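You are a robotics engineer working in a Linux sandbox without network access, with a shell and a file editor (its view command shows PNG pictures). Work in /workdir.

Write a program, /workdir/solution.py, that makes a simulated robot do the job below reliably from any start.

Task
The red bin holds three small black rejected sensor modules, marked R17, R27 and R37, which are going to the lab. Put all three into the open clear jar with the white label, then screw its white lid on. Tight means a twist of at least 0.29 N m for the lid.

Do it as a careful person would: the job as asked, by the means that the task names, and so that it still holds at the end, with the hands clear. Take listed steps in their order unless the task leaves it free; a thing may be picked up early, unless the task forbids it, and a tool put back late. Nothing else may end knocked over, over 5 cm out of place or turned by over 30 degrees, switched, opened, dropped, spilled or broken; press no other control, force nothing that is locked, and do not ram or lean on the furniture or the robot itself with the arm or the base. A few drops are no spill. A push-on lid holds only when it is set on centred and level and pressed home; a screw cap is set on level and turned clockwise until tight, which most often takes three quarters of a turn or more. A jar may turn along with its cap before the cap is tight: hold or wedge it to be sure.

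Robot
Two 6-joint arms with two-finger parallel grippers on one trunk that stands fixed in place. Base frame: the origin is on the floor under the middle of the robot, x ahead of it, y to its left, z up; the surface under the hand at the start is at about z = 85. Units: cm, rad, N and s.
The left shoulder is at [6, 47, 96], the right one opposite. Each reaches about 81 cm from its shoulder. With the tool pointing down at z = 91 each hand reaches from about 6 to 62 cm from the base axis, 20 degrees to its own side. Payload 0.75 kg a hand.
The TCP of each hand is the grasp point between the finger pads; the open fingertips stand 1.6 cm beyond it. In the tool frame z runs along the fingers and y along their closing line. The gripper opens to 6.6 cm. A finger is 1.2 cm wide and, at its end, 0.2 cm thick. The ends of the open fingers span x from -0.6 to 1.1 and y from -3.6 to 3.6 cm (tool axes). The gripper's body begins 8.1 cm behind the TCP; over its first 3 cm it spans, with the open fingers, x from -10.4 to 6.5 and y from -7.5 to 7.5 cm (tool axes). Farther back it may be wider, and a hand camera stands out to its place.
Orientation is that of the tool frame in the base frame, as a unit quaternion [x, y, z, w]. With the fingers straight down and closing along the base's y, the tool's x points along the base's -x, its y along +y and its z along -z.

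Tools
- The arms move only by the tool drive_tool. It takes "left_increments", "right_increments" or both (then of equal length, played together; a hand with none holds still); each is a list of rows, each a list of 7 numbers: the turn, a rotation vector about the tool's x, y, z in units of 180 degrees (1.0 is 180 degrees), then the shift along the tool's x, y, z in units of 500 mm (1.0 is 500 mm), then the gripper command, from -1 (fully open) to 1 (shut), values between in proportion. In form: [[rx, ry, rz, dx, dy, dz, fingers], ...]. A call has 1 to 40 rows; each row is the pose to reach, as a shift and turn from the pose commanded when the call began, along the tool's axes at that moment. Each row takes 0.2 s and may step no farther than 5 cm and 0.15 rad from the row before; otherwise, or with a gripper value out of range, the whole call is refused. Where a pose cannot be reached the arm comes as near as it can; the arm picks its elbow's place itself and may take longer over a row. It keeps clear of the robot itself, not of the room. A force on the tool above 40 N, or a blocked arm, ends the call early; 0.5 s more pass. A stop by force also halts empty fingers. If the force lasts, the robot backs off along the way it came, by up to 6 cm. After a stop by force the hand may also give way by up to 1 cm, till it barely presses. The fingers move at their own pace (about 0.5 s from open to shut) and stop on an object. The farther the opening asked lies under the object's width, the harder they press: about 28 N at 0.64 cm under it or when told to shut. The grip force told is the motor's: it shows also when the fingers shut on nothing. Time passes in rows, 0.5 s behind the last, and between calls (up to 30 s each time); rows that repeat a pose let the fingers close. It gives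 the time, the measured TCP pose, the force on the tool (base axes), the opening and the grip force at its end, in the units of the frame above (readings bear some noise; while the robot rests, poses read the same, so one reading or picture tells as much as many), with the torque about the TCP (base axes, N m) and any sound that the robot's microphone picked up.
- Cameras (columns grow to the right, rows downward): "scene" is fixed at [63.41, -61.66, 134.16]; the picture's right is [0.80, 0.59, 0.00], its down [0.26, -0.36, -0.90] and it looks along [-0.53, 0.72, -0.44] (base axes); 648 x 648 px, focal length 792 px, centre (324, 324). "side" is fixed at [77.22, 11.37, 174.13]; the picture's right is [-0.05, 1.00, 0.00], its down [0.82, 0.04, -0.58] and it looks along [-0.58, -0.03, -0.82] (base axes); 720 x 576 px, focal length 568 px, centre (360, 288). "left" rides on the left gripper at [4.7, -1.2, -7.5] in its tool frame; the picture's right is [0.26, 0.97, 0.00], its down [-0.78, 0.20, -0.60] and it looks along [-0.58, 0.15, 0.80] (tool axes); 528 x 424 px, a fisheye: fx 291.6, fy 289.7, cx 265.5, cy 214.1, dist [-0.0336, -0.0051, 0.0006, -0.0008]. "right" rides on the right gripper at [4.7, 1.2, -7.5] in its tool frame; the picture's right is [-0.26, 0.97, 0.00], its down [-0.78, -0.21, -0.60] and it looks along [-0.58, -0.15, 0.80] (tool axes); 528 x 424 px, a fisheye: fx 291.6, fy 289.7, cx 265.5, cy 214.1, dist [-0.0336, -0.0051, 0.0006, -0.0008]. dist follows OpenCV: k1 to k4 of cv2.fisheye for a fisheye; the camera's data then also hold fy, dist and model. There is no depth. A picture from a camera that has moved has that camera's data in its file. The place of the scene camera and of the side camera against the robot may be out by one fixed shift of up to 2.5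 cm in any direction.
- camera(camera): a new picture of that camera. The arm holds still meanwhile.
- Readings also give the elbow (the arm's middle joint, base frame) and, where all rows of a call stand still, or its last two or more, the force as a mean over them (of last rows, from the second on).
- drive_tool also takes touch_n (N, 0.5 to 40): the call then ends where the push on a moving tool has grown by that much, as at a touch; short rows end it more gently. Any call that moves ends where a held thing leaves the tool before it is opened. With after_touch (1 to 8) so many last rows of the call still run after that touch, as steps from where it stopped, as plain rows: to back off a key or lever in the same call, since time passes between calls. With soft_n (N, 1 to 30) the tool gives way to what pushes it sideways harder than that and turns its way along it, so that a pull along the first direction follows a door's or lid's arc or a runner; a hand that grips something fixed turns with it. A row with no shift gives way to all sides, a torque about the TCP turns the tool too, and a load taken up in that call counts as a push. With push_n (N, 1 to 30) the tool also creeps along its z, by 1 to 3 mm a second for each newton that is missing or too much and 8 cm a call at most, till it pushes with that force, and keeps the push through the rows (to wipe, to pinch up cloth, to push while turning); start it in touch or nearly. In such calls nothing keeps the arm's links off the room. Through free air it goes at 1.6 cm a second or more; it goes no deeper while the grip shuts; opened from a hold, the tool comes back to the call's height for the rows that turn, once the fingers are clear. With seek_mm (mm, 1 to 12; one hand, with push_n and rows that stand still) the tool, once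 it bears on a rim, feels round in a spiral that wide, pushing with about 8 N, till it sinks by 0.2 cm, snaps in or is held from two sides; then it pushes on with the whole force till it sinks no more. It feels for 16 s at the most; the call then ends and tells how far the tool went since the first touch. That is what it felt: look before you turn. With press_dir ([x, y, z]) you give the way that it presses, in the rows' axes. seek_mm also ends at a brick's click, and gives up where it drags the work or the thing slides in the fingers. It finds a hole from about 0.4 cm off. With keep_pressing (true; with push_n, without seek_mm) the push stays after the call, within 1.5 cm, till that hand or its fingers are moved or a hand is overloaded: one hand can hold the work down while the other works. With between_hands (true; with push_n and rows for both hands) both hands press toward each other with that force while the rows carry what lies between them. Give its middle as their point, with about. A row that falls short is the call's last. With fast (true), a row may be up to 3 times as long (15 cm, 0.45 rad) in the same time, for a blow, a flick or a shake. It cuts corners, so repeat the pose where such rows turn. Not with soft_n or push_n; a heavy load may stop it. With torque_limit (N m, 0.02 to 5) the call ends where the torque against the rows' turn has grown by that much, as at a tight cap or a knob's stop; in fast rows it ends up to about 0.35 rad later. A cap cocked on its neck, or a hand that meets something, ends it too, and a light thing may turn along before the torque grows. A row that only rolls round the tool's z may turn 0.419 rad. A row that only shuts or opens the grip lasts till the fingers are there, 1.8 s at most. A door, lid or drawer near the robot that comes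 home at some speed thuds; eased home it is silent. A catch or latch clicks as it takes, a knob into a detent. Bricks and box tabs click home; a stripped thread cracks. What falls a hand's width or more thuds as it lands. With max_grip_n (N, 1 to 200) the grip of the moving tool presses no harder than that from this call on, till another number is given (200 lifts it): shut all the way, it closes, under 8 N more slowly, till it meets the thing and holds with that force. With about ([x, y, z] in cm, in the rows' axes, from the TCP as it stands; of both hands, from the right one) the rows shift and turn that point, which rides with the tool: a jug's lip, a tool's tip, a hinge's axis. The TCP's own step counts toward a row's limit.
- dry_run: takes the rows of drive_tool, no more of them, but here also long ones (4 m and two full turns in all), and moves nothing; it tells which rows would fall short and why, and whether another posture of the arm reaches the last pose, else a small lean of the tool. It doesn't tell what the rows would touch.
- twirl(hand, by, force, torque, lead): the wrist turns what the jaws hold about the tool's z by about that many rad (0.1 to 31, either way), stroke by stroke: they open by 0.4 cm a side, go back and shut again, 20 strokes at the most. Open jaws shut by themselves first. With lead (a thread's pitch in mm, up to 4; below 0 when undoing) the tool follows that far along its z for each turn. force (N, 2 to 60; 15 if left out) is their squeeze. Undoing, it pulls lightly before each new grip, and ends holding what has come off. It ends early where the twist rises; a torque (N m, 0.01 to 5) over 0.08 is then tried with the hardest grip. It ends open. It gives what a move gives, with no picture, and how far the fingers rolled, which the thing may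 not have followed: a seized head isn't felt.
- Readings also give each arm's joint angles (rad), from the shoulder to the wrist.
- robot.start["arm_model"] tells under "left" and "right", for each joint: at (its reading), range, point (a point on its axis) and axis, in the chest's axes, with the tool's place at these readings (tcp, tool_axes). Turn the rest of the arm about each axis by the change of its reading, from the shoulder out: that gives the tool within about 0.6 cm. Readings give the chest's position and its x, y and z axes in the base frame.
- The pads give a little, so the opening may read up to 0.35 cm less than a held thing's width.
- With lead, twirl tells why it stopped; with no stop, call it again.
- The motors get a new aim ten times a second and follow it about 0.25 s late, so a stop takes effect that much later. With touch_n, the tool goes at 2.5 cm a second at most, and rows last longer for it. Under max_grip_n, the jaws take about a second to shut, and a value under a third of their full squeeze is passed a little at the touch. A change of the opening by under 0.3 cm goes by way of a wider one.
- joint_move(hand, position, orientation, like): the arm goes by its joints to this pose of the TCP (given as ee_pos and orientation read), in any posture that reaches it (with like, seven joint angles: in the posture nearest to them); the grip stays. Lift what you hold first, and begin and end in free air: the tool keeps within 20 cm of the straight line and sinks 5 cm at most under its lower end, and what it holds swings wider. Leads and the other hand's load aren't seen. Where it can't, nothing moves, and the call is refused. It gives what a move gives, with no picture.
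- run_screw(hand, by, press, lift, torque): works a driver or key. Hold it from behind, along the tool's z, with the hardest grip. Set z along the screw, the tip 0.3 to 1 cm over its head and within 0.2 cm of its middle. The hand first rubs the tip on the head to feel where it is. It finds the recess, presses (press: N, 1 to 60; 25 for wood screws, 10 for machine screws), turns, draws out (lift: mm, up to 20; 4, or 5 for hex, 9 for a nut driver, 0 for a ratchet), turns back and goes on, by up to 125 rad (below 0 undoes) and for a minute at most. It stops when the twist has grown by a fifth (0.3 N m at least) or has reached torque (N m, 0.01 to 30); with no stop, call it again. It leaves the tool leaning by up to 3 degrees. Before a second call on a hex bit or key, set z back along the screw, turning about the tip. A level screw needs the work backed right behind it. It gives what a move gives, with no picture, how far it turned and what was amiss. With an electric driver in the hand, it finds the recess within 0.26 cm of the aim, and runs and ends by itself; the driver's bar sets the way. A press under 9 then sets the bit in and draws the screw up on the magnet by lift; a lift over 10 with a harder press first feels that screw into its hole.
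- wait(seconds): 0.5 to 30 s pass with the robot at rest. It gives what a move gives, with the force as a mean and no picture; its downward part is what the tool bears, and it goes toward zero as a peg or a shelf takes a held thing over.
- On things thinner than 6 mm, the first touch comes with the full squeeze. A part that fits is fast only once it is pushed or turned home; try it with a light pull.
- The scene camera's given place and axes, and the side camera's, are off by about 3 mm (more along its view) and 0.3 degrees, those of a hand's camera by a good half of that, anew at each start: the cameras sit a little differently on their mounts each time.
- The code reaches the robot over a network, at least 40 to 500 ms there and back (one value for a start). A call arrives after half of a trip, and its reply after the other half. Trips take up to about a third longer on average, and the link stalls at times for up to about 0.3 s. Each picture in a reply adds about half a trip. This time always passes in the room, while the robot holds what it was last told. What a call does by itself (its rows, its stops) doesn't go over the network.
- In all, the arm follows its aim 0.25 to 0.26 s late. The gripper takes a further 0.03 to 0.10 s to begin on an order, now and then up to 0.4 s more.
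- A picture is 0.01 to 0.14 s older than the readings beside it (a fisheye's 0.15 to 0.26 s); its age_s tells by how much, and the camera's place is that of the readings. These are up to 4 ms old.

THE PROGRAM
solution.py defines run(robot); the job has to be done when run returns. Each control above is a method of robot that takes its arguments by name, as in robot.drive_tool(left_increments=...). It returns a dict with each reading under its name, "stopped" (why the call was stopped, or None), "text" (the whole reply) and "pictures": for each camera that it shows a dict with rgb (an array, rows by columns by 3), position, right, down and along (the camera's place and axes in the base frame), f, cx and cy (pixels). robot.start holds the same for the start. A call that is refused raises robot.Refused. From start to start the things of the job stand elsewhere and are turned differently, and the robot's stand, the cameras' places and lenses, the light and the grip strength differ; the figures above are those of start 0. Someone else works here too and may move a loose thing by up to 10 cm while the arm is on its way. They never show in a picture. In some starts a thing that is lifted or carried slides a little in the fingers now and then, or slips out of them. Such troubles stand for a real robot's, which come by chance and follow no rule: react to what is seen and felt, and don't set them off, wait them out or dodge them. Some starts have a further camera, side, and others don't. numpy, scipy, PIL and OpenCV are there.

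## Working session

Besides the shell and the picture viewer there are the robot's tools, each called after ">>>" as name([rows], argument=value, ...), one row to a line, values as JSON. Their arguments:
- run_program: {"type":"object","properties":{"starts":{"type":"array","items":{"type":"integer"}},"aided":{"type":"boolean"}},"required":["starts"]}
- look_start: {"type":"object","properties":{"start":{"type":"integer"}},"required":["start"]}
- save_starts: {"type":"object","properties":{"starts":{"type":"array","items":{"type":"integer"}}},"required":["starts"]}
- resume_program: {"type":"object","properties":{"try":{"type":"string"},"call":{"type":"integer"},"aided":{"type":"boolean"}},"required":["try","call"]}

Start 0 reads:
clock: 0.0
left_ee_pos: [39.65, 47.1, 112.0]
left_orientation: [0.0, 1.0, 0.0, -0.004]
left_wrist_force: [0.5, -1.0, 0.3]
left_ft_torque: [0.03, -0.02, 0.02]
left_gripper_width: 6.58
left_grip_force: 0.0
left_joint angles: [-0.002, -0.052, 0.0, 1.431, 0.0, 1.773, -0.003]
left_elbow: [10.36, 46.9, 126.48]
right_ee_pos: [29.98, -18.89, 112.49]
right_orientation: [-0.001, 1.0, -0.004, -0.004]
right_wrist_force: [0.0, 0.4, 0.4]
right_ft_torque: [-0.03, 0.0, 0.02]
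right_gripper_width: 6.6
right_grip_force: 0.1
right_joint angles: [0.864, 0.068, 0.0, 1.269, 0.0, 1.815, 0.862]
right_elbow: [11.15, -41.07, 125.95]
chest position: [-0.01, -0.03, 96.0]
chest axes: [[1.0, 0.0, 0.0], [0.0, 1.0, 0.0], [0.0, 0.0, 1.0]]
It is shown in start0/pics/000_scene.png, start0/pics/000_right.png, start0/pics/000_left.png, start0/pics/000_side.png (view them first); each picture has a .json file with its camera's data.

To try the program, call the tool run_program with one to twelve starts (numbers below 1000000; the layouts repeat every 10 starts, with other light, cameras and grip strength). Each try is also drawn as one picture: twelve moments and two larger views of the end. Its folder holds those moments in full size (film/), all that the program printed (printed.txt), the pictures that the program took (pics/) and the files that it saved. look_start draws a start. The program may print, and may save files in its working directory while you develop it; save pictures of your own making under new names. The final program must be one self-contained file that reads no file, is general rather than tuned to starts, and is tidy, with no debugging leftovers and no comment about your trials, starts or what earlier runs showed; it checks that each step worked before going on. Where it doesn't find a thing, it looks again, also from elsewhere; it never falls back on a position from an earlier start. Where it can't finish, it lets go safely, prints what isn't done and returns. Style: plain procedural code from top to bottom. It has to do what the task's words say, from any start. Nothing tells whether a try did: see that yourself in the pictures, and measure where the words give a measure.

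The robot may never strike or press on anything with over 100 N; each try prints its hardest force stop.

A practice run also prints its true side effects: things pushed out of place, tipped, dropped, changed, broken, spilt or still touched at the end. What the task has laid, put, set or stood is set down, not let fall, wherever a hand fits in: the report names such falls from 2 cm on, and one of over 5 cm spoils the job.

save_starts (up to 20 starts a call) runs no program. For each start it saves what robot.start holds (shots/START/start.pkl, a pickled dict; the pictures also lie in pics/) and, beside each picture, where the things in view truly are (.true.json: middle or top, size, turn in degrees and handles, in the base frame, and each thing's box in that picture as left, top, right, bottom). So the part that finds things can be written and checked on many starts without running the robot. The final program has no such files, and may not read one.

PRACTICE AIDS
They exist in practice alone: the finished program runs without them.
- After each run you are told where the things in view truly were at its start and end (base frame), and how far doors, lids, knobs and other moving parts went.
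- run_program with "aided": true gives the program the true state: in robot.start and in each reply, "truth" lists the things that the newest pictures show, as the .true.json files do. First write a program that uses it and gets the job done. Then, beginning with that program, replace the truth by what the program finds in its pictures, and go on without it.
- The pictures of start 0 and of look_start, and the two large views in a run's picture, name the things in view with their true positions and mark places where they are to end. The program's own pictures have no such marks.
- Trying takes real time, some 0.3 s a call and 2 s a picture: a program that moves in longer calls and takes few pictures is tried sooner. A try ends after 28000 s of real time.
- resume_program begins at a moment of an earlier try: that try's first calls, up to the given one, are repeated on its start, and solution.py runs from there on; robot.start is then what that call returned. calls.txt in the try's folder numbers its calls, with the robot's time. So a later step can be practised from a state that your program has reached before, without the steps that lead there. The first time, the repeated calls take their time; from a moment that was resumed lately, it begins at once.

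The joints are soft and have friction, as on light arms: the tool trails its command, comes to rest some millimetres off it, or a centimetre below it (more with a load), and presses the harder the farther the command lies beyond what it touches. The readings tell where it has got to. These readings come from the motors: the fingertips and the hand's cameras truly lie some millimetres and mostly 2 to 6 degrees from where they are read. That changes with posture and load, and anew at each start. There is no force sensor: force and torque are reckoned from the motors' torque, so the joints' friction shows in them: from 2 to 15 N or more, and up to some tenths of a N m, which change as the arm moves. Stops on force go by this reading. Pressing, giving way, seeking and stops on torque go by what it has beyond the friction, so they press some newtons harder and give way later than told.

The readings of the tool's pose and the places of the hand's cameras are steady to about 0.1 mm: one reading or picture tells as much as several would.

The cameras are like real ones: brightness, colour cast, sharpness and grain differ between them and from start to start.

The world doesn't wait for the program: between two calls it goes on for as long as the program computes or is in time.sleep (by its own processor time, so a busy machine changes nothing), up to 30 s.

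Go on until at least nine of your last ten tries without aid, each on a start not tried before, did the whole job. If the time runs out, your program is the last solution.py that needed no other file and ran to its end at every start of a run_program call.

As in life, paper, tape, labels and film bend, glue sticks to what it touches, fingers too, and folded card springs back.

```bash
cd /workdir; ls -laR . | head -50; cat start0/pics/*.json; nproc; free -g; python -V
```

```text
.:
total 16
drwxr-xr-x  4 agent agent 4096 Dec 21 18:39 .
drwxr-xr-x 22 root  root  4096 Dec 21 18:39 ..
drwxr-xr-x  2 agent agent 4096 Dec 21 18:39 pics
drwxr-xr-x  3 agent agent 4096 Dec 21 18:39 start0

./pics:
total 8
drwxr-xr-x 2 agent agent 4096 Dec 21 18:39 .
drwxr-xr-x 4 agent agent 4096 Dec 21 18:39 ..

./start0:
total 12
drwxr-xr-x 3 agent agent 4096 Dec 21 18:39 .
drwxr-xr-x 4 agent agent 4096 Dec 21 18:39 ..
drwxr-xr-x 2 agent agent 4096 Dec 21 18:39 pics

./start0/pics:
total 1600
drwxr-xr-x 2 agent agent   4096 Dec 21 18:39 .
drwxr-xr-x 3 agent agent   4096 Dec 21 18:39 ..
-rw-r--r-- 1 agent agent    272 Jan  1  1970 000_left.json
-rw-r--r-- 1 agent agent 263080 Jan  1  1970 000_left.png
-rw-r--r-- 1 agent agent    277 Jan  1  1970 000_right.json
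-rw-r--r-- 1 agent agent 320691 Jan  1  1970 000_right.png
-rw-r--r-- 1 agent agent    196 Jan  1  1970 000_scene.json
-rw-r--r-- 1 agent agent 504185 Jan  1  1970 000_scene.png
-rw-r--r-- 1 agent agent    195 Jan  1  1970 000_side.json
-rw-r--r-- 1 agent agent 512937 Jan  1  1970 000_side.png
{"position": [35.0, 45.82, 119.58], "right": [-0.2559, 0.9667, 0.0025], "down": [0.782, 0.2054, 0.5885], "along": [0.5683, 0.1525, -0.8085], "f": 291.6, "cx": 265.5, "cy": 214.1, "fy": 289.7, "dist": [-0.0336, -0.0051, 0.0006, -0.0008], "model": "fisheye", "age_s": 0.178}{"position": [25.27, -17.66, 120.04], "right": [0.2539, 0.9671, -0.0099], "down": [0.7806, -0.1988, 0.5926], "along": [0.5711, -0.1582, -0.8054], "f": 291.6, "cx": 265.5, "cy": 214.1, "fy": 289.7, "dist": [-0.0336, -0.0051, 0.0006, -0.0008], "model": "fisheye", "age_s": 0.198}{"position": [63.41, -61.66, 134.16], "right": [0.8048, 0.5936, 0.0], "down": [0.2619, -0.3552, -0.8974], "along": [-0.5326, 0.7222, -0.4413], "f": 792.5, "cx": 324.0, "cy": 324.0, "age_s": 0.115}{"position": [77.22, 11.37, 174.13], "right": [-0.0493, 0.9988, 0.0], "down": [0.8165, 0.0403, -0.576], "along": [-0.5753, -0.0284, -0.8174], "f": 567.6, "cx": 360.0, "cy": 288.0, "age_s": 0.123}2
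               total        used        free      shared  buff/cache   available
Mem:               3           0           3           0           0           3
Swap:              0           0           0
Python 3.13.15
```

View /workdir/start0/pics/000_scene.png

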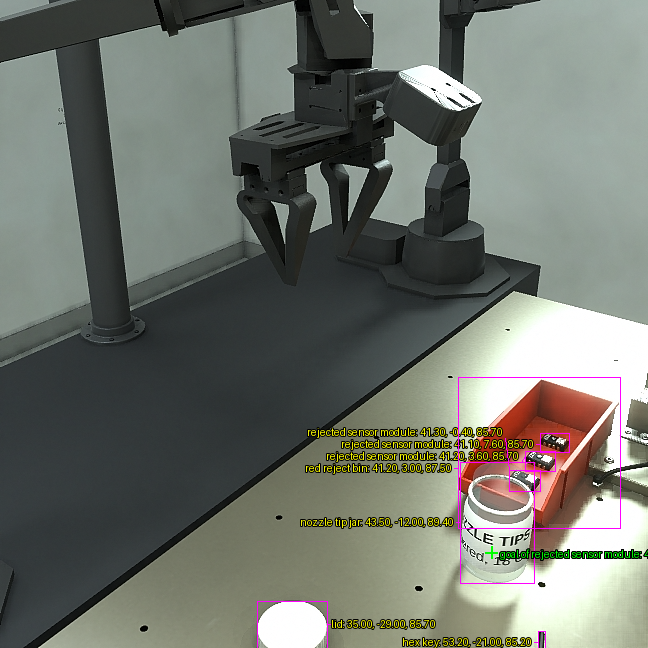

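View /workdir/start0/pics/000_right.png

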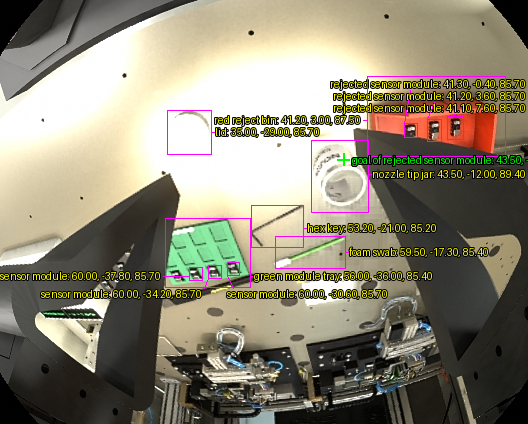

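View /workdir/start0/pics/000_left.png

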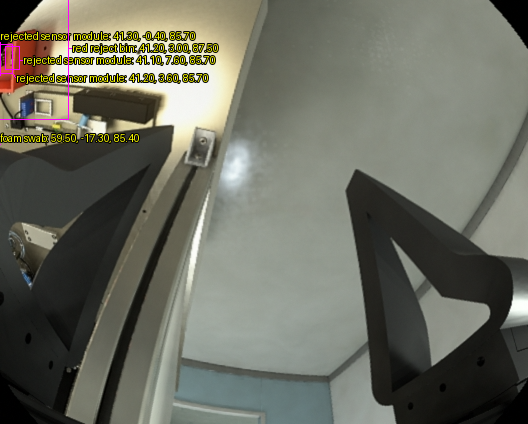

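View /workdir/start0/pics/000_side.png

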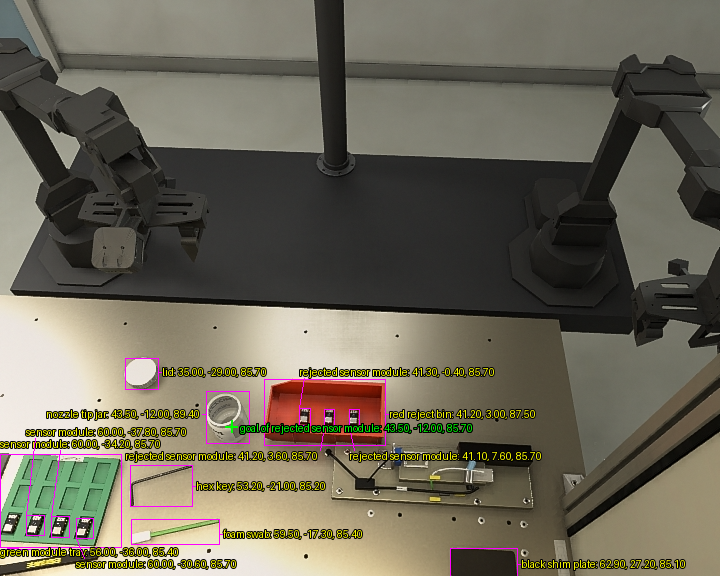

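>>> save_starts(starts=[0,1,2,3,4,5,6,7,8,9,10,11,12,13,14,15,16,17,18,19])

```text
shots/0: start.pkl, pics/000_scene.true.json, pics/000_right.true.json, pics/000_left.true.json, pics/000_side.true.json
shots/1: start.pkl, pics/000_scene.true.json, pics/000_right.true.json, pics/000_left.true.json, pics/000_side.true.json
shots/2: start.pkl, pics/000_scene.true.json, pics/000_right.true.json, pics/000_left.true.json, pics/000_side.true.json
shots/3: start.pkl, pics/000_scene.true.json, pics/000_right.true.json, pics/000_left.true.json, pics/000_side.true.json
shots/4: start.pkl, pics/000_scene.true.json, pics/000_right.true.json, pics/000_left.true.json, pics/000_side.true.json
shots/5: start.pkl, pics/000_scene.true.json, pics/000_right.true.json, pics/000_left.true.json, pics/000_side.true.json
shots/6: start.pkl, pics/000_scene.true.json, pics/000_right.true.json, pics/000_left.true.json, pics/000_side.true.json
shots/7: start.pkl, pics/000_scene.true.json, pics/000_right.true.json, pics/000_left.true.json, pics/000_side.true.json
shots/8: start.pkl, pics/000_scene.true.json, pics/000_right.true.json, pics/000_left.true.json, pics/000_side.true.json
shots/9: start.pkl, pics/000_scene.true.json, pics/000_right.true.json, pics/000_left.true.json, pics/000_side.true.json
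shots/10: start.pkl, pics/000_scene.true.json, pics/000_right.true.json, pics/000_left.true.json, pics/000_side.true.json
shots/11: start.pkl, pics/000_scene.true.json, pics/000_right.true.json, pics/000_left.true.json, pics/000_side.true.json
shots/12: start.pkl, pics/000_scene.true.json, pics/000_right.true.json, pics/000_left.true.json, pics/000_side.true.json
shots/13: start.pkl, pics/000_scene.true.json, pics/000_right.true.json, pics/000_left.true.json, pics/000_side.true.json
shots/14: start.pkl, pics/000_scene.true.json, pics/000_right.true.json, pics/000_left.true.json, pics/000_side.true.json
shots/15: start.pkl, pics/000_scene.true.json, pics/000_right.true.json, pics/000_left.true.json, pics/000_side.true.json
shots/16: start.pkl, pics/000_scene.true.json, pics/000_right.true.json, pics/000_left.true.json, pics/000_side.true.json
shots/17: start.pkl, pics/000_scene.true.json, pics/000_right.true.json, pics/000_left.true.json, pics/000_side.true.json
shots/18: start.pkl, pics/000_scene.true.json, pics/000_right.true.json, pics/000_left.true.json, pics/000_side.true.json
shots/19: start.pkl, pics/000_scene.true.json, pics/000_right.true.json, pics/000_left.true.json, pics/000_side.true.json
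```

```bash
cd /workdir; ls -R shots/0 shots/1; cat shots/0/pics/000_side.true.json; echo; cat shots/0/pics/000_scene.true.json; python -c "
import pickle
d=pickle.load(open('shots/0/start.pkl','rb'))
for k,v in d.items():
    if k=='pictures':
        for c,p in v.items(): print(c,{a:(b if a!='rgb' else b.shape) for a,b in p.items()})
    else: print(k,':',v)
"; pip list 2>/dev/null
```

```text
shots/0:
pics
start.pkl

shots/0/pics:
000_left.json
000_left.png
000_left.true.json
000_right.json
000_right.png
000_right.true.json
000_scene.json
000_scene.png
000_scene.true.json
000_side.json
000_side.png
000_side.true.json

shots/1:
pics
start.pkl

shots/1/pics:
000_left.json
000_left.png
000_left.true.json
000_right.json
000_right.png
000_right.true.json
000_scene.json
000_scene.png
000_scene.true.json
000_side.json
000_side.png
000_side.true.json
{"time_s": 0.0, "things": [{"name": "rejected sensor module", "centre": [41.1, 7.6, 85.7], "size": [1.5, 2.6, 0.9], "yaw": -90.0, "tilt": 0, "foot_top_z": [85.3, 86.2], "box": [349, 409, 359, 426]}, {"name": "nozzle tip jar", "centre": [43.5, -12.0, 89.4], "size": [5.6, 5.6, 8.8], "yaw": -2.0, "tilt": 0, "foot_top_z": [85.0, 93.8], "box": [206, 391, 249, 443]}, {"name": "rejected sensor module", "centre": [41.2, 3.6, 85.7], "size": [1.5, 2.6, 0.9], "yaw": -90.0, "tilt": 0, "foot_top_z": [85.3, 86.2], "box": [324, 409, 334, 426]}, {"name": "rejected sensor module", "centre": [41.3, -0.4, 85.7], "size": [1.5, 2.6, 0.9], "yaw": -90.0, "tilt": 0, "foot_top_z": [85.3, 86.2], "box": [299, 408, 310, 425]}, {"name": "lid", "centre": [35.0, -29.0, 85.7], "size": [5.2, 5.2, 1.5], "yaw": -90.0, "tilt": 0, "foot_top_z": [85.0, 86.5], "box": [125, 358, 158, 389]}, {"name": "hex key", "centre": [53.2, -21.0, 85.2], "size": [9.5, 3.6, 0.4], "yaw":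 -70.0, "tilt": 0, "foot_top_z": [85.0, 85.4], "handles": [[51.4, -20.6, 85.2]], "box": [130, 465, 192, 506]}, {"name": "red reject bin", "centre": [41.2, 3.0, 87.5], "size": [18.5, 8.4, 5.0], "yaw": -90.0, "tilt": 0, "foot_top_z": [85.0, 90.0], "box": [264, 379, 385, 445]}, {"name": "foam swab", "centre": [59.5, -17.3, 85.4], "size": [12.6, 1.4, 0.8], "yaw": -75.0, "tilt": 1, "foot_top_z": [84.9, 85.8], "box": [131, 519, 219, 544]}, {"name": "black shim plate", "centre": [62.9, 27.2, 85.1], "size": [9.2, 6.2, 0.3], "yaw": -90.0, "tilt": 0, "foot_top_z": [85.0, 85.3], "box": [450, 548, 517, 576]}, {"name": "green module tray", "centre": [56.0, -36.0, 85.4], "size": [15.2, 12.6, 0.7], "yaw": -90.0, "tilt": 0, "foot_top_z": [85.0, 85.7], "box": [0, 454, 121, 547]}, {"name": "sensor module", "centre": [60.0, -30.6, 85.7], "size": [1.5, 2.6, 0.9], "yaw": -90.0, "tilt": 0, "foot_top_z": [85.3, 86.2], "box": [76, 518, 93, 538]}, {"name": "sensor module", "centre": [60.0, -34.2, 85.7], "size": [1.5, 2.6, 0.9], "yaw": -90.0, "tilt": 0, "foot_top_z": [85.3, 86.2], "box": [51, 516, 69, 537]}, {"name": "sensor module", "centre": [60.0, -37.8, 85.7], "size": [1.5, 2.6, 0.9], "yaw": -90.0, "tilt": 0, "foot_top_z": [85.3, 86.2], "box": [26, 515, 44, 535]}]}
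{"time_s": 0.0, "things": [{"name": "rejected sensor module", "centre": [41.1, 7.6, 85.7], "size": [1.5, 2.6, 0.9], "yaw": -90.0, "tilt": 0, "foot_top_z": [85.3, 86.2], "box": [540, 433, 569, 452]}, {"name": "nozzle tip jar", "centre": [43.5, -12.0, 89.4], "size": [5.6, 5.6, 8.8], "yaw": -2.0, "tilt": 0, "foot_top_z": [85.0, 93.8], "box": [460, 462, 534, 583]}, {"name": "rejected sensor module", "centre": [41.2, 3.6, 85.7], "size": [1.5, 2.6, 0.9], "yaw": -90.0, "tilt": 0, "foot_top_z": [85.3, 86.2], "box": [525, 451, 555, 471]}, {"name": "rejected sensor module", "centre": [41.3, -0.4, 85.7], "size": [1.5, 2.6, 0.9], "yaw": -90.0, "tilt": 0, "foot_top_z": [85.3, 86.2], "box": [509, 470, 540, 491]}, {"name": "lid", "centre": [35.0, -29.0, 85.7], "size": [5.2, 5.2, 1.5], "yaw": -90.0, "tilt": 0, "foot_top_z": [85.0, 86.5], "box": [257, 601, 327, 648]}, {"name": "hex key", "centre": [53.2, -21.0, 85.2], "size": [9.5, 3.6, 0.4], "yaw": -70.0, "tilt": 0, "foot_top_z": [85.0, 85.4], "handles": [[51.4, -20.6, 85.2]], "box": [538, 631, 545, 648]}, {"name": "red reject bin", "centre": [41.2, 3.0, 87.5], "size": [18.5, 8.4, 5.0], "yaw": -90.0, "tilt": 0, "foot_top_z": [85.0, 90.0], "box": [458, 377, 620, 528]}, {"name": "foam swab", "centre": [59.5, -17.3, 85.4], "size": [12.6, 1.4, 0.8], "yaw": -75.0, "tilt": 1, "foot_top_z": [84.9, 85.8]}, {"name": "black shim plate", "centre": [62.9, 27.2, 85.1], "size": [9.2, 6.2, 0.3], "yaw": -90.0, "tilt": 0, "foot_top_z": [85.0, 85.3]}, {"name": "green module tray", "centre": [56.0, -36.0, 85.4], "size": [15.2, 12.6, 0.7], "yaw": -90.0, "tilt": 0, "foot_top_z": [85.0, 85.7]}, {"name": "sensor module", "centre": [60.0, -30.6, 85.7], "size": [1.5, 2.6, 0.9], "yaw": -90.0, "tilt": 0, "foot_top_z": [85.3, 86.2]}, {"name": "sensor module", "centre":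 [60.0, -34.2, 85.7], "size": [1.5, 2.6, 0.9], "yaw": -90.0, "tilt": 0, "foot_top_z": [85.3, 86.2]}, {"name": "sensor module", "centre": [60.0, -37.8, 85.7], "size": [1.5, 2.6, 0.9], "yaw": -90.0, "tilt": 0, "foot_top_z": [85.3, 86.2]}]}stopped : None
text : clock: 0.0
left_ee_pos: [39.65, 47.1, 112.0]
left_orientation: [0.0, 1.0, 0.0, -0.004]
left_wrist_force: [0.5, -1.0, 0.3]
left_ft_torque: [0.03, -0.02, 0.02]
left_gripper_width: 6.58
left_grip_force: 0.0
left_joint angles: [-0.002, -0.052, 0.0, 1.431, 0.0, 1.773, -0.003]
left_elbow: [10.36, 46.9, 126.48]
right_ee_pos: [29.98, -18.89, 112.49]
right_orientation: [-0.001, 1.0, -0.004, -0.004]
right_wrist_force: [0.0, 0.4, 0.4]
right_ft_torque: [-0.03, 0.0, 0.02]
right_gripper_width: 6.6
right_grip_force: 0.1
right_joint angles: [0.864, 0.068, 0.0, 1.269, 0.0, 1.815, 0.862]
right_elbow: [11.15, -41.07, 125.95]
chest position: [-0.01, -0.03, 96.0]
chest axes: [[1.0, 0.0, 0.0], [0.0, 1.0, 0.0], [0.0, 0.0, 1.0]]
clock : 0.0
left_ee_pos : [39.65, 47.1, 112.0]
left_orientation : [0.0, 1.0, 0.0, -0.004]
left_wrist_force : [0.5, -1.0, 0.3]
left_ft_torque : [0.03, -0.02, 0.02]
left_gripper_width : 6.58
left_grip_force : 0.0
left_joint angles : [-0.002, -0.052, 0.0, 1.431, 0.0, 1.773, -0.003]
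left_elbow : [10.36, 46.9, 126.48]
right_ee_pos : [29.98, -18.89, 112.49]
right_orientation : [-0.001, 1.0, -0.004, -0.004]
right_wrist_force : [0.0, 0.4, 0.4]
right_ft_torque : [-0.03, 0.0, 0.02]
right_gripper_width : 6.6
right_grip_force : 0.1
right_joint angles : [0.864, 0.068, 0.0, 1.269, 0.0, 1.815, 0.862]
right_elbow : [11.15, -41.07, 125.95]
chest position : [-0.01, -0.03, 96.0]
chest axes : [[1.0, 0.0, 0.0], [0.0, 1.0, 0.0], [0.0, 0.0, 1.0]]
scene {'position': array([ 63.41, -61.66, 134.16]), 'right': array([0.8048, 0.5936, 0.    ]), 'down': array([ 0.2619, -0.3552, -0.8974]), 'along': array([-0.5326,  0.7222, -0.4413]), 'f': 792.5, 'cx': 324.0, 'cy': 324.0, 'age_s': 0.115, 'rgb': (648, 648, 3)}
right {'position': array([ 25.27, -17.66, 120.04]), 'right': array([ 0.2539,  0.9671, -0.0099]), 'down': array([ 0.7806, -0.1988,  0.5926]), 'along': array([ 0.5711, -0.1582, -0.8054]), 'f': 291.6, 'cx': 265.5, 'cy': 214.1, 'fy': 289.7, 'dist': array([-0.0336, -0.0051,  0.0006, -0.0008]), 'model': 'fisheye', 'age_s': 0.198, 'rgb': (424, 528, 3)}
left {'position': array([ 35.  ,  45.82, 119.58]), 'right': array([-0.2559,  0.9667,  0.0025]), 'down': array([0.782 , 0.2054, 0.5885]), 'along': array([ 0.5683,  0.1525, -0.8085]), 'f': 291.6, 'cx': 265.5, 'cy': 214.1, 'fy': 289.7, 'dist': array([-0.0336, -0.0051,  0.0006, -0.0008]), 'model': 'fisheye', 'age_s': 0.178, 'rgb': (424, 528, 3)}
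side {'position': array([ 77.22,  11.37, 174.13]), 'right': array([-0.0493,  0.9988,  0.    ]), 'down': array([ 0.8165,  0.0403, -0.576 ]), 'along': array([-0.5753, -0.0284, -0.8174]), 'f': 567.6, 'cx': 360.0, 'cy': 288.0, 'age_s': 0.123, 'rgb': (576, 720, 3)}
arm_model : {'left': {'at': [-0.00244, -0.05149, 0.0, 1.431, 0.00017, 1.77238, -0.00401], 'range': [[-3.05433, 3.05433], [-1.81514, 1.22173], [0.0, 0.0], [0.03491, 3.10669], [-3.05433, 3.05433], [-1.8326, 2.19911], [-3.05433, 3.05433]], 'point': [[6.0, 47.0, -4.81], [6.0, 47.0, 0.0], [6.0, 47.0, 0.0], [10.4, 47.01, 30.27], [30.04, 47.06, 34.07], [39.86, 47.08, 35.97], [39.75, 47.08, 25.5]], 'axis': [[0.0, 0.0, -1.0], [-0.0025, 1.0, 0.0], [0.0, 0.0, 0.0], [-0.0025, 1.0, 0.0], [-0.9818, -0.0024, -0.1901], [-0.0024, 1.0, -0.0002], [0.0104, 0.0002, 0.9999]], 'slides': [False, False, False, False, False, False, False], 'tcp': [39.66, 47.08, 16.0], 'tool_axes': [[-1.0, 0.0008, 0.0096], [0.0008, 1.0, -0.0002], [-0.0096, -0.0002, -1.0]]}, 'right': {'at': [0.86429, 0.06807, 0.0, 1.2692, 0.00017, 1.81514, 0.86202], 'range': [[-3.05433, 3.05433], [-1.81514, 1.22173], [0.0, 0.0], [0.03491, 3.10669], [-3.05433, 3.05433], [-1.8326, 2.19911], [-3.05433, 3.05433]], 'point': [[6.0, -47.0, -4.8], [6.0, -47.0, 0.0], [6.0, -47.0, 0.0], [11.18, -40.93, 29.53], [23.81, -26.13, 34.15], [30.13, -18.73, 36.46], [30.05, -18.81, 25.99]], 'axis': [[0.0, 0.0, 1.0], [-0.7606, 0.6492, 0.0], [0.0, 0.0, 0.0], [-0.7606, 0.6492, 0.0], [0.6316, 0.74, 0.2313], [-0.7607, 0.6492, 0.0002], [-0.0073, -0.0082, -0.9999]], 'slides': [False, False, False, False, False, False, False], 'tcp': [29.99, -18.89, 16.49], 'tool_axes': [[-1.0, -0.0016, 0.0065], [-0.0016, 1.0, -0.0082], [-0.0065, -0.0082, -0.9999]]}}
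```

```bash
cd /workdir; mkdir -p dev; cat > dev/summ.py <<'E'
import json,pickle,glob,sys
for s in range(int(sys.argv[1]),int(sys.argv[2])):
    d=pickle.load(open(f'shots/{s}/start.pkl','rb'))
    th={}
    for f in glob.glob(f'shots/{s}/pics/*.true.json'):
        for t in json.load(open(f))['things']:
            th[(t['name'],tuple(t['centre']))]=t
    print('==',s,list(d['pictures']),d['left_ee_pos'],d['right_ee_pos'],d['chest position'],d['chest axes'][0], d['pictures']['scene']['position'],d['pictures']['scene']['f'],d['pictures']['right']['f'])
    for k in sorted(th):
        t=th[k]
        if k[0] in('sensor module',): continue
        print('   ',k[0],t['centre'],t['size'],t['yaw'],t['tilt'],t['foot_top_z'])
E
python dev/summ.py 0 12
```

```text
== 0 ['scene', 'right', 'left', 'side'] [39.65, 47.1, 112.0] [29.98, -18.89, 112.49] [-0.01, -0.03, 96.0] [1.0, 0.0, 0.0] [ 63.41 -61.66 134.16] 792.5 291.6
    black shim plate [62.9, 27.2, 85.1] [9.2, 6.2, 0.3] -90.0 0 [85.0, 85.3]
    foam swab [59.5, -17.3, 85.4] [12.6, 1.4, 0.8] -75.0 1 [84.9, 85.8]
    green module tray [56.0, -36.0, 85.4] [15.2, 12.6, 0.7] -90.0 0 [85.0, 85.7]
    hex key [53.2, -21.0, 85.2] [9.5, 3.6, 0.4] -70.0 0 [85.0, 85.4]
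    lid [35.0, -29.0, 85.7] [5.2, 5.2, 1.5] -90.0 0 [85.0, 86.5]
    nozzle tip jar [43.5, -12.0, 89.4] [5.6, 5.6, 8.8] -2.0 0 [85.0, 93.8]
    red reject bin [41.2, 3.0, 87.5] [18.5, 8.4, 5.0] -90.0 0 [85.0, 90.0]
    rejected sensor module [41.1, 7.6, 85.7] [1.5, 2.6, 0.9] -90.0 0 [85.3, 86.2]
    rejected sensor module [41.2, 3.6, 85.7] [1.5, 2.6, 0.9] -90.0 0 [85.3, 86.2]
    rejected sensor module [41.3, -0.4, 85.7] [1.5, 2.6, 0.9] -90.0 0 [85.3, 86.2]
== 1 ['scene', 'right', 'left', 'side'] [28.73, 4.85, 112.59] [32.19, -26.73, 112.62] [0.01, -0.01, 95.99] [1.0, 0.0, 0.0] [ 43.18 -75.1  135.66] 853.4 291.6
    green module tray [65.4, -36.0, 85.4] [15.2, 12.6, 0.7] -90.0 0 [85.0, 85.7]
    hex key [62.6, -21.0, 85.2] [9.5, 3.6, 0.4] -70.0 0 [85.0, 85.4]
    lid [45.0, -29.0, 85.7] [5.2, 5.2, 1.5] -90.0 0 [85.0, 86.5]
    nozzle tip jar [43.8, -17.2, 89.4] [5.6, 5.6, 8.8] -114.0 0 [85.0, 93.8]
    red reject bin [50.6, 3.0, 87.5] [18.5, 8.4, 5.0] -90.0 0 [85.0, 90.0]
    rejected sensor module [50.5, 7.6, 85.7] [1.5, 2.6, 0.9] -90.0 0 [85.3, 86.2]
    rejected sensor module [50.6, 3.6, 85.7] [1.5, 2.6, 0.9] -90.0 0 [85.3, 86.2]
    rejected sensor module [50.7, -0.4, 85.7] [1.5, 2.6, 0.9] -90.0 0 [85.3, 86.2]
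== 2 ['scene', 'right', 'left', 'side'] [28.3, 6.54, 112.39] [30.69, -17.72, 112.52] [0.0, -0.0, 95.99] [1.0, -0.0002, 0.0] [ 73.72 -60.88 129.79] 801.5 291.6
    foam swab [61.3, -11.0, 85.4] [12.6, 1.4, 0.8] -75.0 1 [84.9, 85.8]
    green module tray [57.8, -29.7, 85.4] [15.2, 12.6, 0.7] -90.0 0 [85.0, 85.7]
    hex key [55.0, -14.7, 85.2] [9.5, 3.6, 0.4] -70.0 0 [85.0, 85.4]
    lid [40.0, -29.0, 85.7] [5.2, 5.2, 1.5] -90.0 0 [85.0, 86.5]
    nozzle tip jar [36.8, -18.1, 89.4] [5.6, 5.6, 8.8] 32.0 0 [85.0, 93.8]
    red reject bin [43.0, 9.3, 87.5] [18.5, 8.4, 5.0] -90.0 0 [85.0, 90.0]
    rejected sensor module [42.9, 13.9, 85.7] [1.5, 2.6, 0.9] -90.0 0 [85.3, 86.2]
    rejected sensor module [43.0, 9.9, 85.7] [1.5, 2.6, 0.9] -90.0 0 [85.3, 86.2]
    rejected sensor module [43.1, 5.9, 85.7] [1.5, 2.6, 0.9] -90.0 0 [85.3, 86.2]
== 3 ['scene', 'right', 'left', 'side'] [27.56, 9.2, 112.37] [26.89, -10.89, 114.53] [-0.0, 0.0, 96.01] [1.0, -0.0002, 0.0] [ 67.45 -64.2  134.46] 836.5 291.6
    hex key [60.0, -13.3, 85.2] [9.5, 3.6, 0.4] -70.0 0 [85.0, 85.4]
    lid [45.0, -24.0, 85.7] [5.2, 5.2, 1.5] -90.0 0 [85.0, 86.5]
    nozzle tip jar [40.2, -7.2, 89.4] [5.6, 5.6, 8.8] 39.0 0 [85.0, 93.8]
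    red reject bin [48.0, 10.7, 87.5] [18.5, 8.4, 5.0] -90.0 0 [85.0, 90.0]
    rejected sensor module [47.9, 15.3, 85.7] [1.5, 2.6, 0.9] -90.0 0 [85.3, 86.2]
    rejected sensor module [48.0, 11.3, 85.7] [1.5, 2.6, 0.9] -90.0 0 [85.3, 86.2]
    rejected sensor module [48.1, 7.3, 85.7] [1.5, 2.6, 0.9] -90.0 0 [85.3, 86.2]
== 4 ['scene', 'right', 'left', 'side'] [27.84, 8.34, 112.36] [26.03, -12.83, 114.58] [-0.0, -0.01, 96.0] [1.0, -0.0002, 0.0] [ 98.24  22.03 134.83] 799.8 291.6
    hex key [60.0, -12.1, 85.2] [9.5, 3.6, 0.4] -70.0 0 [85.0, 85.4]
    lid [45.0, -24.0, 85.7] [5.2, 5.2, 1.5] -90.0 0 [85.0, 86.5]
    nozzle tip jar [47.5, -14.4, 89.4] [5.6, 5.6, 8.8] 76.0 0 [85.0, 93.8]
    red reject bin [48.0, 11.9, 87.5] [18.5, 8.4, 5.0] -90.0 0 [85.0, 90.0]
    rejected sensor module [47.9, 16.5, 85.7] [1.5, 2.6, 0.9] -90.0 0 [85.3, 86.2]
    rejected sensor module [48.0, 12.5, 85.7] [1.5, 2.6, 0.9] -90.0 0 [85.3, 86.2]
    rejected sensor module [48.1, 8.5, 85.7] [1.5, 2.6, 0.9] -90.0 0 [85.3, 86.2]
== 5 ['scene', 'right', 'left', 'side'] [27.93, 8.07, 112.35] [31.1, -17.07, 112.5] [-0.01, -0.0, 95.99] [1.0, 0.0, 0.0] [ 38.24 -75.   117.65] 840.8 291.6
    foam swab [61.3, -14.0, 85.4] [12.6, 1.4, 0.8] -75.0 1 [84.9, 85.8]
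    green module tray [57.8, -32.7, 85.4] [15.2, 12.6, 0.7] -90.0 0 [85.0, 85.7]
    hex key [55.0, -17.7, 85.2] [9.5, 3.6, 0.4] -70.0 0 [85.0, 85.4]
    lid [40.0, -24.0, 85.7] [5.2, 5.2, 1.5] -90.0 0 [85.0, 86.5]
    nozzle tip jar [45.7, -14.4, 89.4] [5.6, 5.6, 8.8] 28.0 0 [85.0, 93.8]
    red reject bin [43.0, 6.3, 87.5] [18.5, 8.4, 5.0] -90.0 0 [85.0, 90.0]
    rejected sensor module [42.9, 10.9, 85.7] [1.5, 2.6, 0.9] -90.0 0 [85.3, 86.2]
    rejected sensor module [43.0, 6.9, 85.7] [1.5, 2.6, 0.9] -90.0 0 [85.3, 86.2]
    rejected sensor module [43.1, 2.9, 85.7] [1.5, 2.6, 0.9] -90.0 0 [85.3, 86.2]
== 6 ['scene', 'right', 'left', 'side'] [26.76, 11.32, 112.44] [27.12, -10.24, 112.4] [-0.01, 0.0, 96.01] [1.0, -0.0002, 0.0] [ 32.26 -75.15 119.46] 890.2 291.6
    foam swab [61.3, -2.6, 85.4] [12.6, 1.4, 0.8] -75.0 1 [84.9, 85.8]
    green module tray [57.8, -21.3, 85.4] [15.2, 12.6, 0.7] -90.0 0 [85.0, 85.7]
    hex key [55.0, -6.3, 85.2] [9.5, 3.6, 0.4] -70.0 0 [85.0, 85.4]
    lid [40.0, -19.0, 85.7] [5.2, 5.2, 1.5] -90.0 0 [85.0, 86.5]
    nozzle tip jar [34.6, -5.5, 89.4] [5.6, 5.6, 8.8] 17.0 0 [85.0, 93.8]
    red reject bin [43.0, 17.7, 87.5] [18.5, 8.4, 5.0] -90.0 0 [85.0, 90.0]
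    rejected sensor module [42.9, 22.3, 85.7] [1.5, 2.6, 0.9] -90.0 0 [85.3, 86.2]
    rejected sensor module [43.0, 18.3, 85.7] [1.5, 2.6, 0.9] -90.0 0 [85.3, 86.2]
    rejected sensor module [43.1, 14.3, 85.7] [1.5, 2.6, 0.9] -90.0 0 [85.3, 86.2]
== 7 ['scene', 'right', 'left', 'side'] [27.01, 10.55, 112.37] [26.03, -12.81, 112.39] [0.0, 0.01, 96.0] [1.0, -0.0002, 0.0] [  61.8  -103.63  125.58] 890.2 291.6
    foam swab [61.3, -3.5, 85.4] [12.6, 1.4, 0.8] -75.0 1 [84.9, 85.8]
    green module tray [57.8, -22.2, 85.4] [15.2, 12.6, 0.7] -90.0 0 [85.0, 85.7]
    hex key [55.0, -7.2, 85.2] [9.5, 3.6, 0.4] -70.0 0 [85.0, 85.4]
    lid [40.0, -19.0, 85.7] [5.2, 5.2, 1.5] -90.0 0 [85.0, 86.5]
    nozzle tip jar [32.9, -9.1, 89.4] [5.6, 5.6, 8.8] 0.0 0 [85.0, 93.8]
    red reject bin [43.0, 16.8, 87.5] [18.5, 8.4, 5.0] -90.0 0 [85.0, 90.0]
    rejected sensor module [42.9, 21.4, 85.7] [1.5, 2.6, 0.9] -90.0 0 [85.3, 86.2]
    rejected sensor module [43.0, 17.4, 85.7] [1.5, 2.6, 0.9] -90.0 0 [85.3, 86.2]
    rejected sensor module [43.1, 13.4, 85.7] [1.5, 2.6, 0.9] -90.0 0 [85.3, 86.2]
== 8 ['scene', 'right', 'left', 'side'] [26.89, 10.94, 112.45] [26.2, -12.39, 112.45] [-0.01, 0.0, 96.0] [1.0, 0.0, 0.0] [ 67.63 -64.21 133.09] 827.9 291.6
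    hex key [60.0, -10.4, 85.2] [9.5, 3.6, 0.4] -70.0 0 [85.0, 85.4]
    lid [45.0, -24.0, 85.7] [5.2, 5.2, 1.5] -90.0 0 [85.0, 86.5]
    nozzle tip jar [37.7, -12.8, 89.4] [5.6, 5.6, 8.8] 136.0 0 [85.0, 93.8]
    red reject bin [48.0, 13.6, 87.5] [18.5, 8.4, 5.0] -90.0 0 [85.0, 90.0]
    rejected sensor module [47.9, 18.2, 85.7] [1.5, 2.6, 0.9] -90.0 0 [85.3, 86.2]
    rejected sensor module [48.0, 14.2, 85.7] [1.5, 2.6, 0.9] -90.0 0 [85.3, 86.2]
    rejected sensor module [48.1, 10.2, 85.7] [1.5, 2.6, 0.9] -90.0 0 [85.3, 86.2]
== 9 ['scene', 'right', 'left', 'side'] [25.87, 13.21, 112.42] [26.81, -11.04, 112.46] [0.0, -0.01, 95.99] [1.0, -0.0002, 0.0] [ 22.28 -73.81 127.94] 890.2 291.6
    hex key [57.6, -11.0, 85.2] [9.5, 3.6, 0.4] -70.0 0 [85.0, 85.4]
    lid [40.0, -19.0, 85.7] [5.2, 5.2, 1.5] -90.0 0 [85.0, 86.5]
    nozzle tip jar [34.4, -3.6, 89.4] [5.6, 5.6, 8.8] -60.0 0 [85.0, 93.8]
    red reject bin [45.6, 13.0, 87.5] [18.5, 8.4, 5.0] -90.0 0 [85.0, 90.0]
    rejected sensor module [45.5, 17.6, 85.7] [1.5, 2.6, 0.9] -90.0 0 [85.3, 86.2]
    rejected sensor module [45.6, 13.6, 85.7] [1.5, 2.6, 0.9] -90.0 0 [85.3, 86.2]
    rejected sensor module [45.7, 9.6, 85.7] [1.5, 2.6, 0.9] -90.0 0 [85.3, 86.2]
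== 10 ['scene', 'right', 'left', 'side'] [28.45, 5.94, 112.38] [30.48, -18.06, 112.49] [-0.01, 0.01, 96.0] [1.0, 0.0, 0.0] [ 31.22 -76.52 131.29] 835.3 291.6
    foam swab [59.5, -17.3, 85.4] [12.6, 1.4, 0.8] -75.0 1 [84.9, 85.8]
    green module tray [56.0, -36.0, 85.4] [15.2, 12.6, 0.7] -90.0 0 [85.0, 85.7]
    hex key [53.2, -21.0, 85.2] [9.5, 3.6, 0.4] -70.0 0 [85.0, 85.4]
    lid [35.0, -29.0, 85.7] [5.2, 5.2, 1.5] -90.0 0 [85.0, 86.5]
    nozzle tip jar [43.5, -12.0, 89.4] [5.6, 5.6, 8.8] -2.0 0 [85.0, 93.8]
    red reject bin [41.2, 3.0, 87.5] [18.5, 8.4, 5.0] -90.0 0 [85.0, 90.0]
    rejected sensor module [41.1, 7.6, 85.7] [1.5, 2.6, 0.9] -90.0 0 [85.3, 86.2]
    rejected sensor module [41.2, 3.6, 85.7] [1.5, 2.6, 0.9] -90.0 0 [85.3, 86.2]
    rejected sensor module [41.3, -0.4, 85.7] [1.5, 2.6, 0.9] -90.0 0 [85.3, 86.2]
== 11 ['scene', 'right', 'left', 'side'] [30.04, 47.02, 115.75] [28.51, -21.1, 114.94] [0.01, -0.01, 96.02] [1.0, 0.0, 0.0] [ 59.81 -70.75 118.01] 757.9 291.6
    hex key [62.6, -21.0, 85.2] [9.5, 3.6, 0.4] -70.0 0 [85.0, 85.4]
    lid [45.0, -29.0, 85.7] [5.2, 5.2, 1.5] -90.0 0 [85.0, 86.5]
    nozzle tip jar [43.8, -17.2, 89.4] [5.6, 5.6, 8.8] -114.0 0 [85.0, 93.8]
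    red reject bin [50.6, 3.0, 87.5] [18.5, 8.4, 5.0] -90.0 0 [85.0, 90.0]
    rejected sensor module [50.5, 7.6, 85.7] [1.5, 2.6, 0.9] -90.0 0 [85.3, 86.2]
    rejected sensor module [50.6, 3.6, 85.7] [1.5, 2.6, 0.9] -90.0 0 [85.3, 86.2]
    rejected sensor module [50.7, -0.4, 85.7] [1.5, 2.6, 0.9] -90.0 0 [85.3, 86.2]
```

```bash
cd /workdir; cat > dev/mont.py <<'E'
import sys,cv2,numpy as np
def mont(files,cols,out,scale=1.0):
    ims=[cv2.imread(f) for f in files]
    h=max(i.shape[0] for i in ims);w=max(i.shape[1] for i in ims)
    rows=(len(ims)+cols-1)//cols
    M=np.zeros((rows*h,cols*w,3),np.uint8)
    for k,(i,f) in enumerate(zip(ims,files)):
        r,c=divmod(k,cols);M[r*h:r*h+i.shape[0],c*w:c*w+i.shape[1]]=i
        cv2.putText(M,'/'.join(f.split('/')[-3::2]),(c*w+5,r*h+20),0,0.6,(0,255,255),2)
    cv2.imwrite(out,cv2.resize(M,None,fx=scale,fy=scale,interpolation=cv2.INTER_AREA if scale<1 else cv2.INTER_CUBIC))
if __name__=='__main__':
    mont(sys.argv[4:],int(sys.argv[1]),sys.argv[3],float(sys.argv[2]))
E
python dev/mont.py 4 0.75 dev/m1.png shots/{0..11}/pics/000_scene.png;python dev/mont.py 4 0.9 dev/m2.png shots/{0..11}/pics/000_right.png; python dev/mont.py 4 0.7 dev/m3.png shots/{0..11}/pics/000_side.png
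```

```text
(no output)
```

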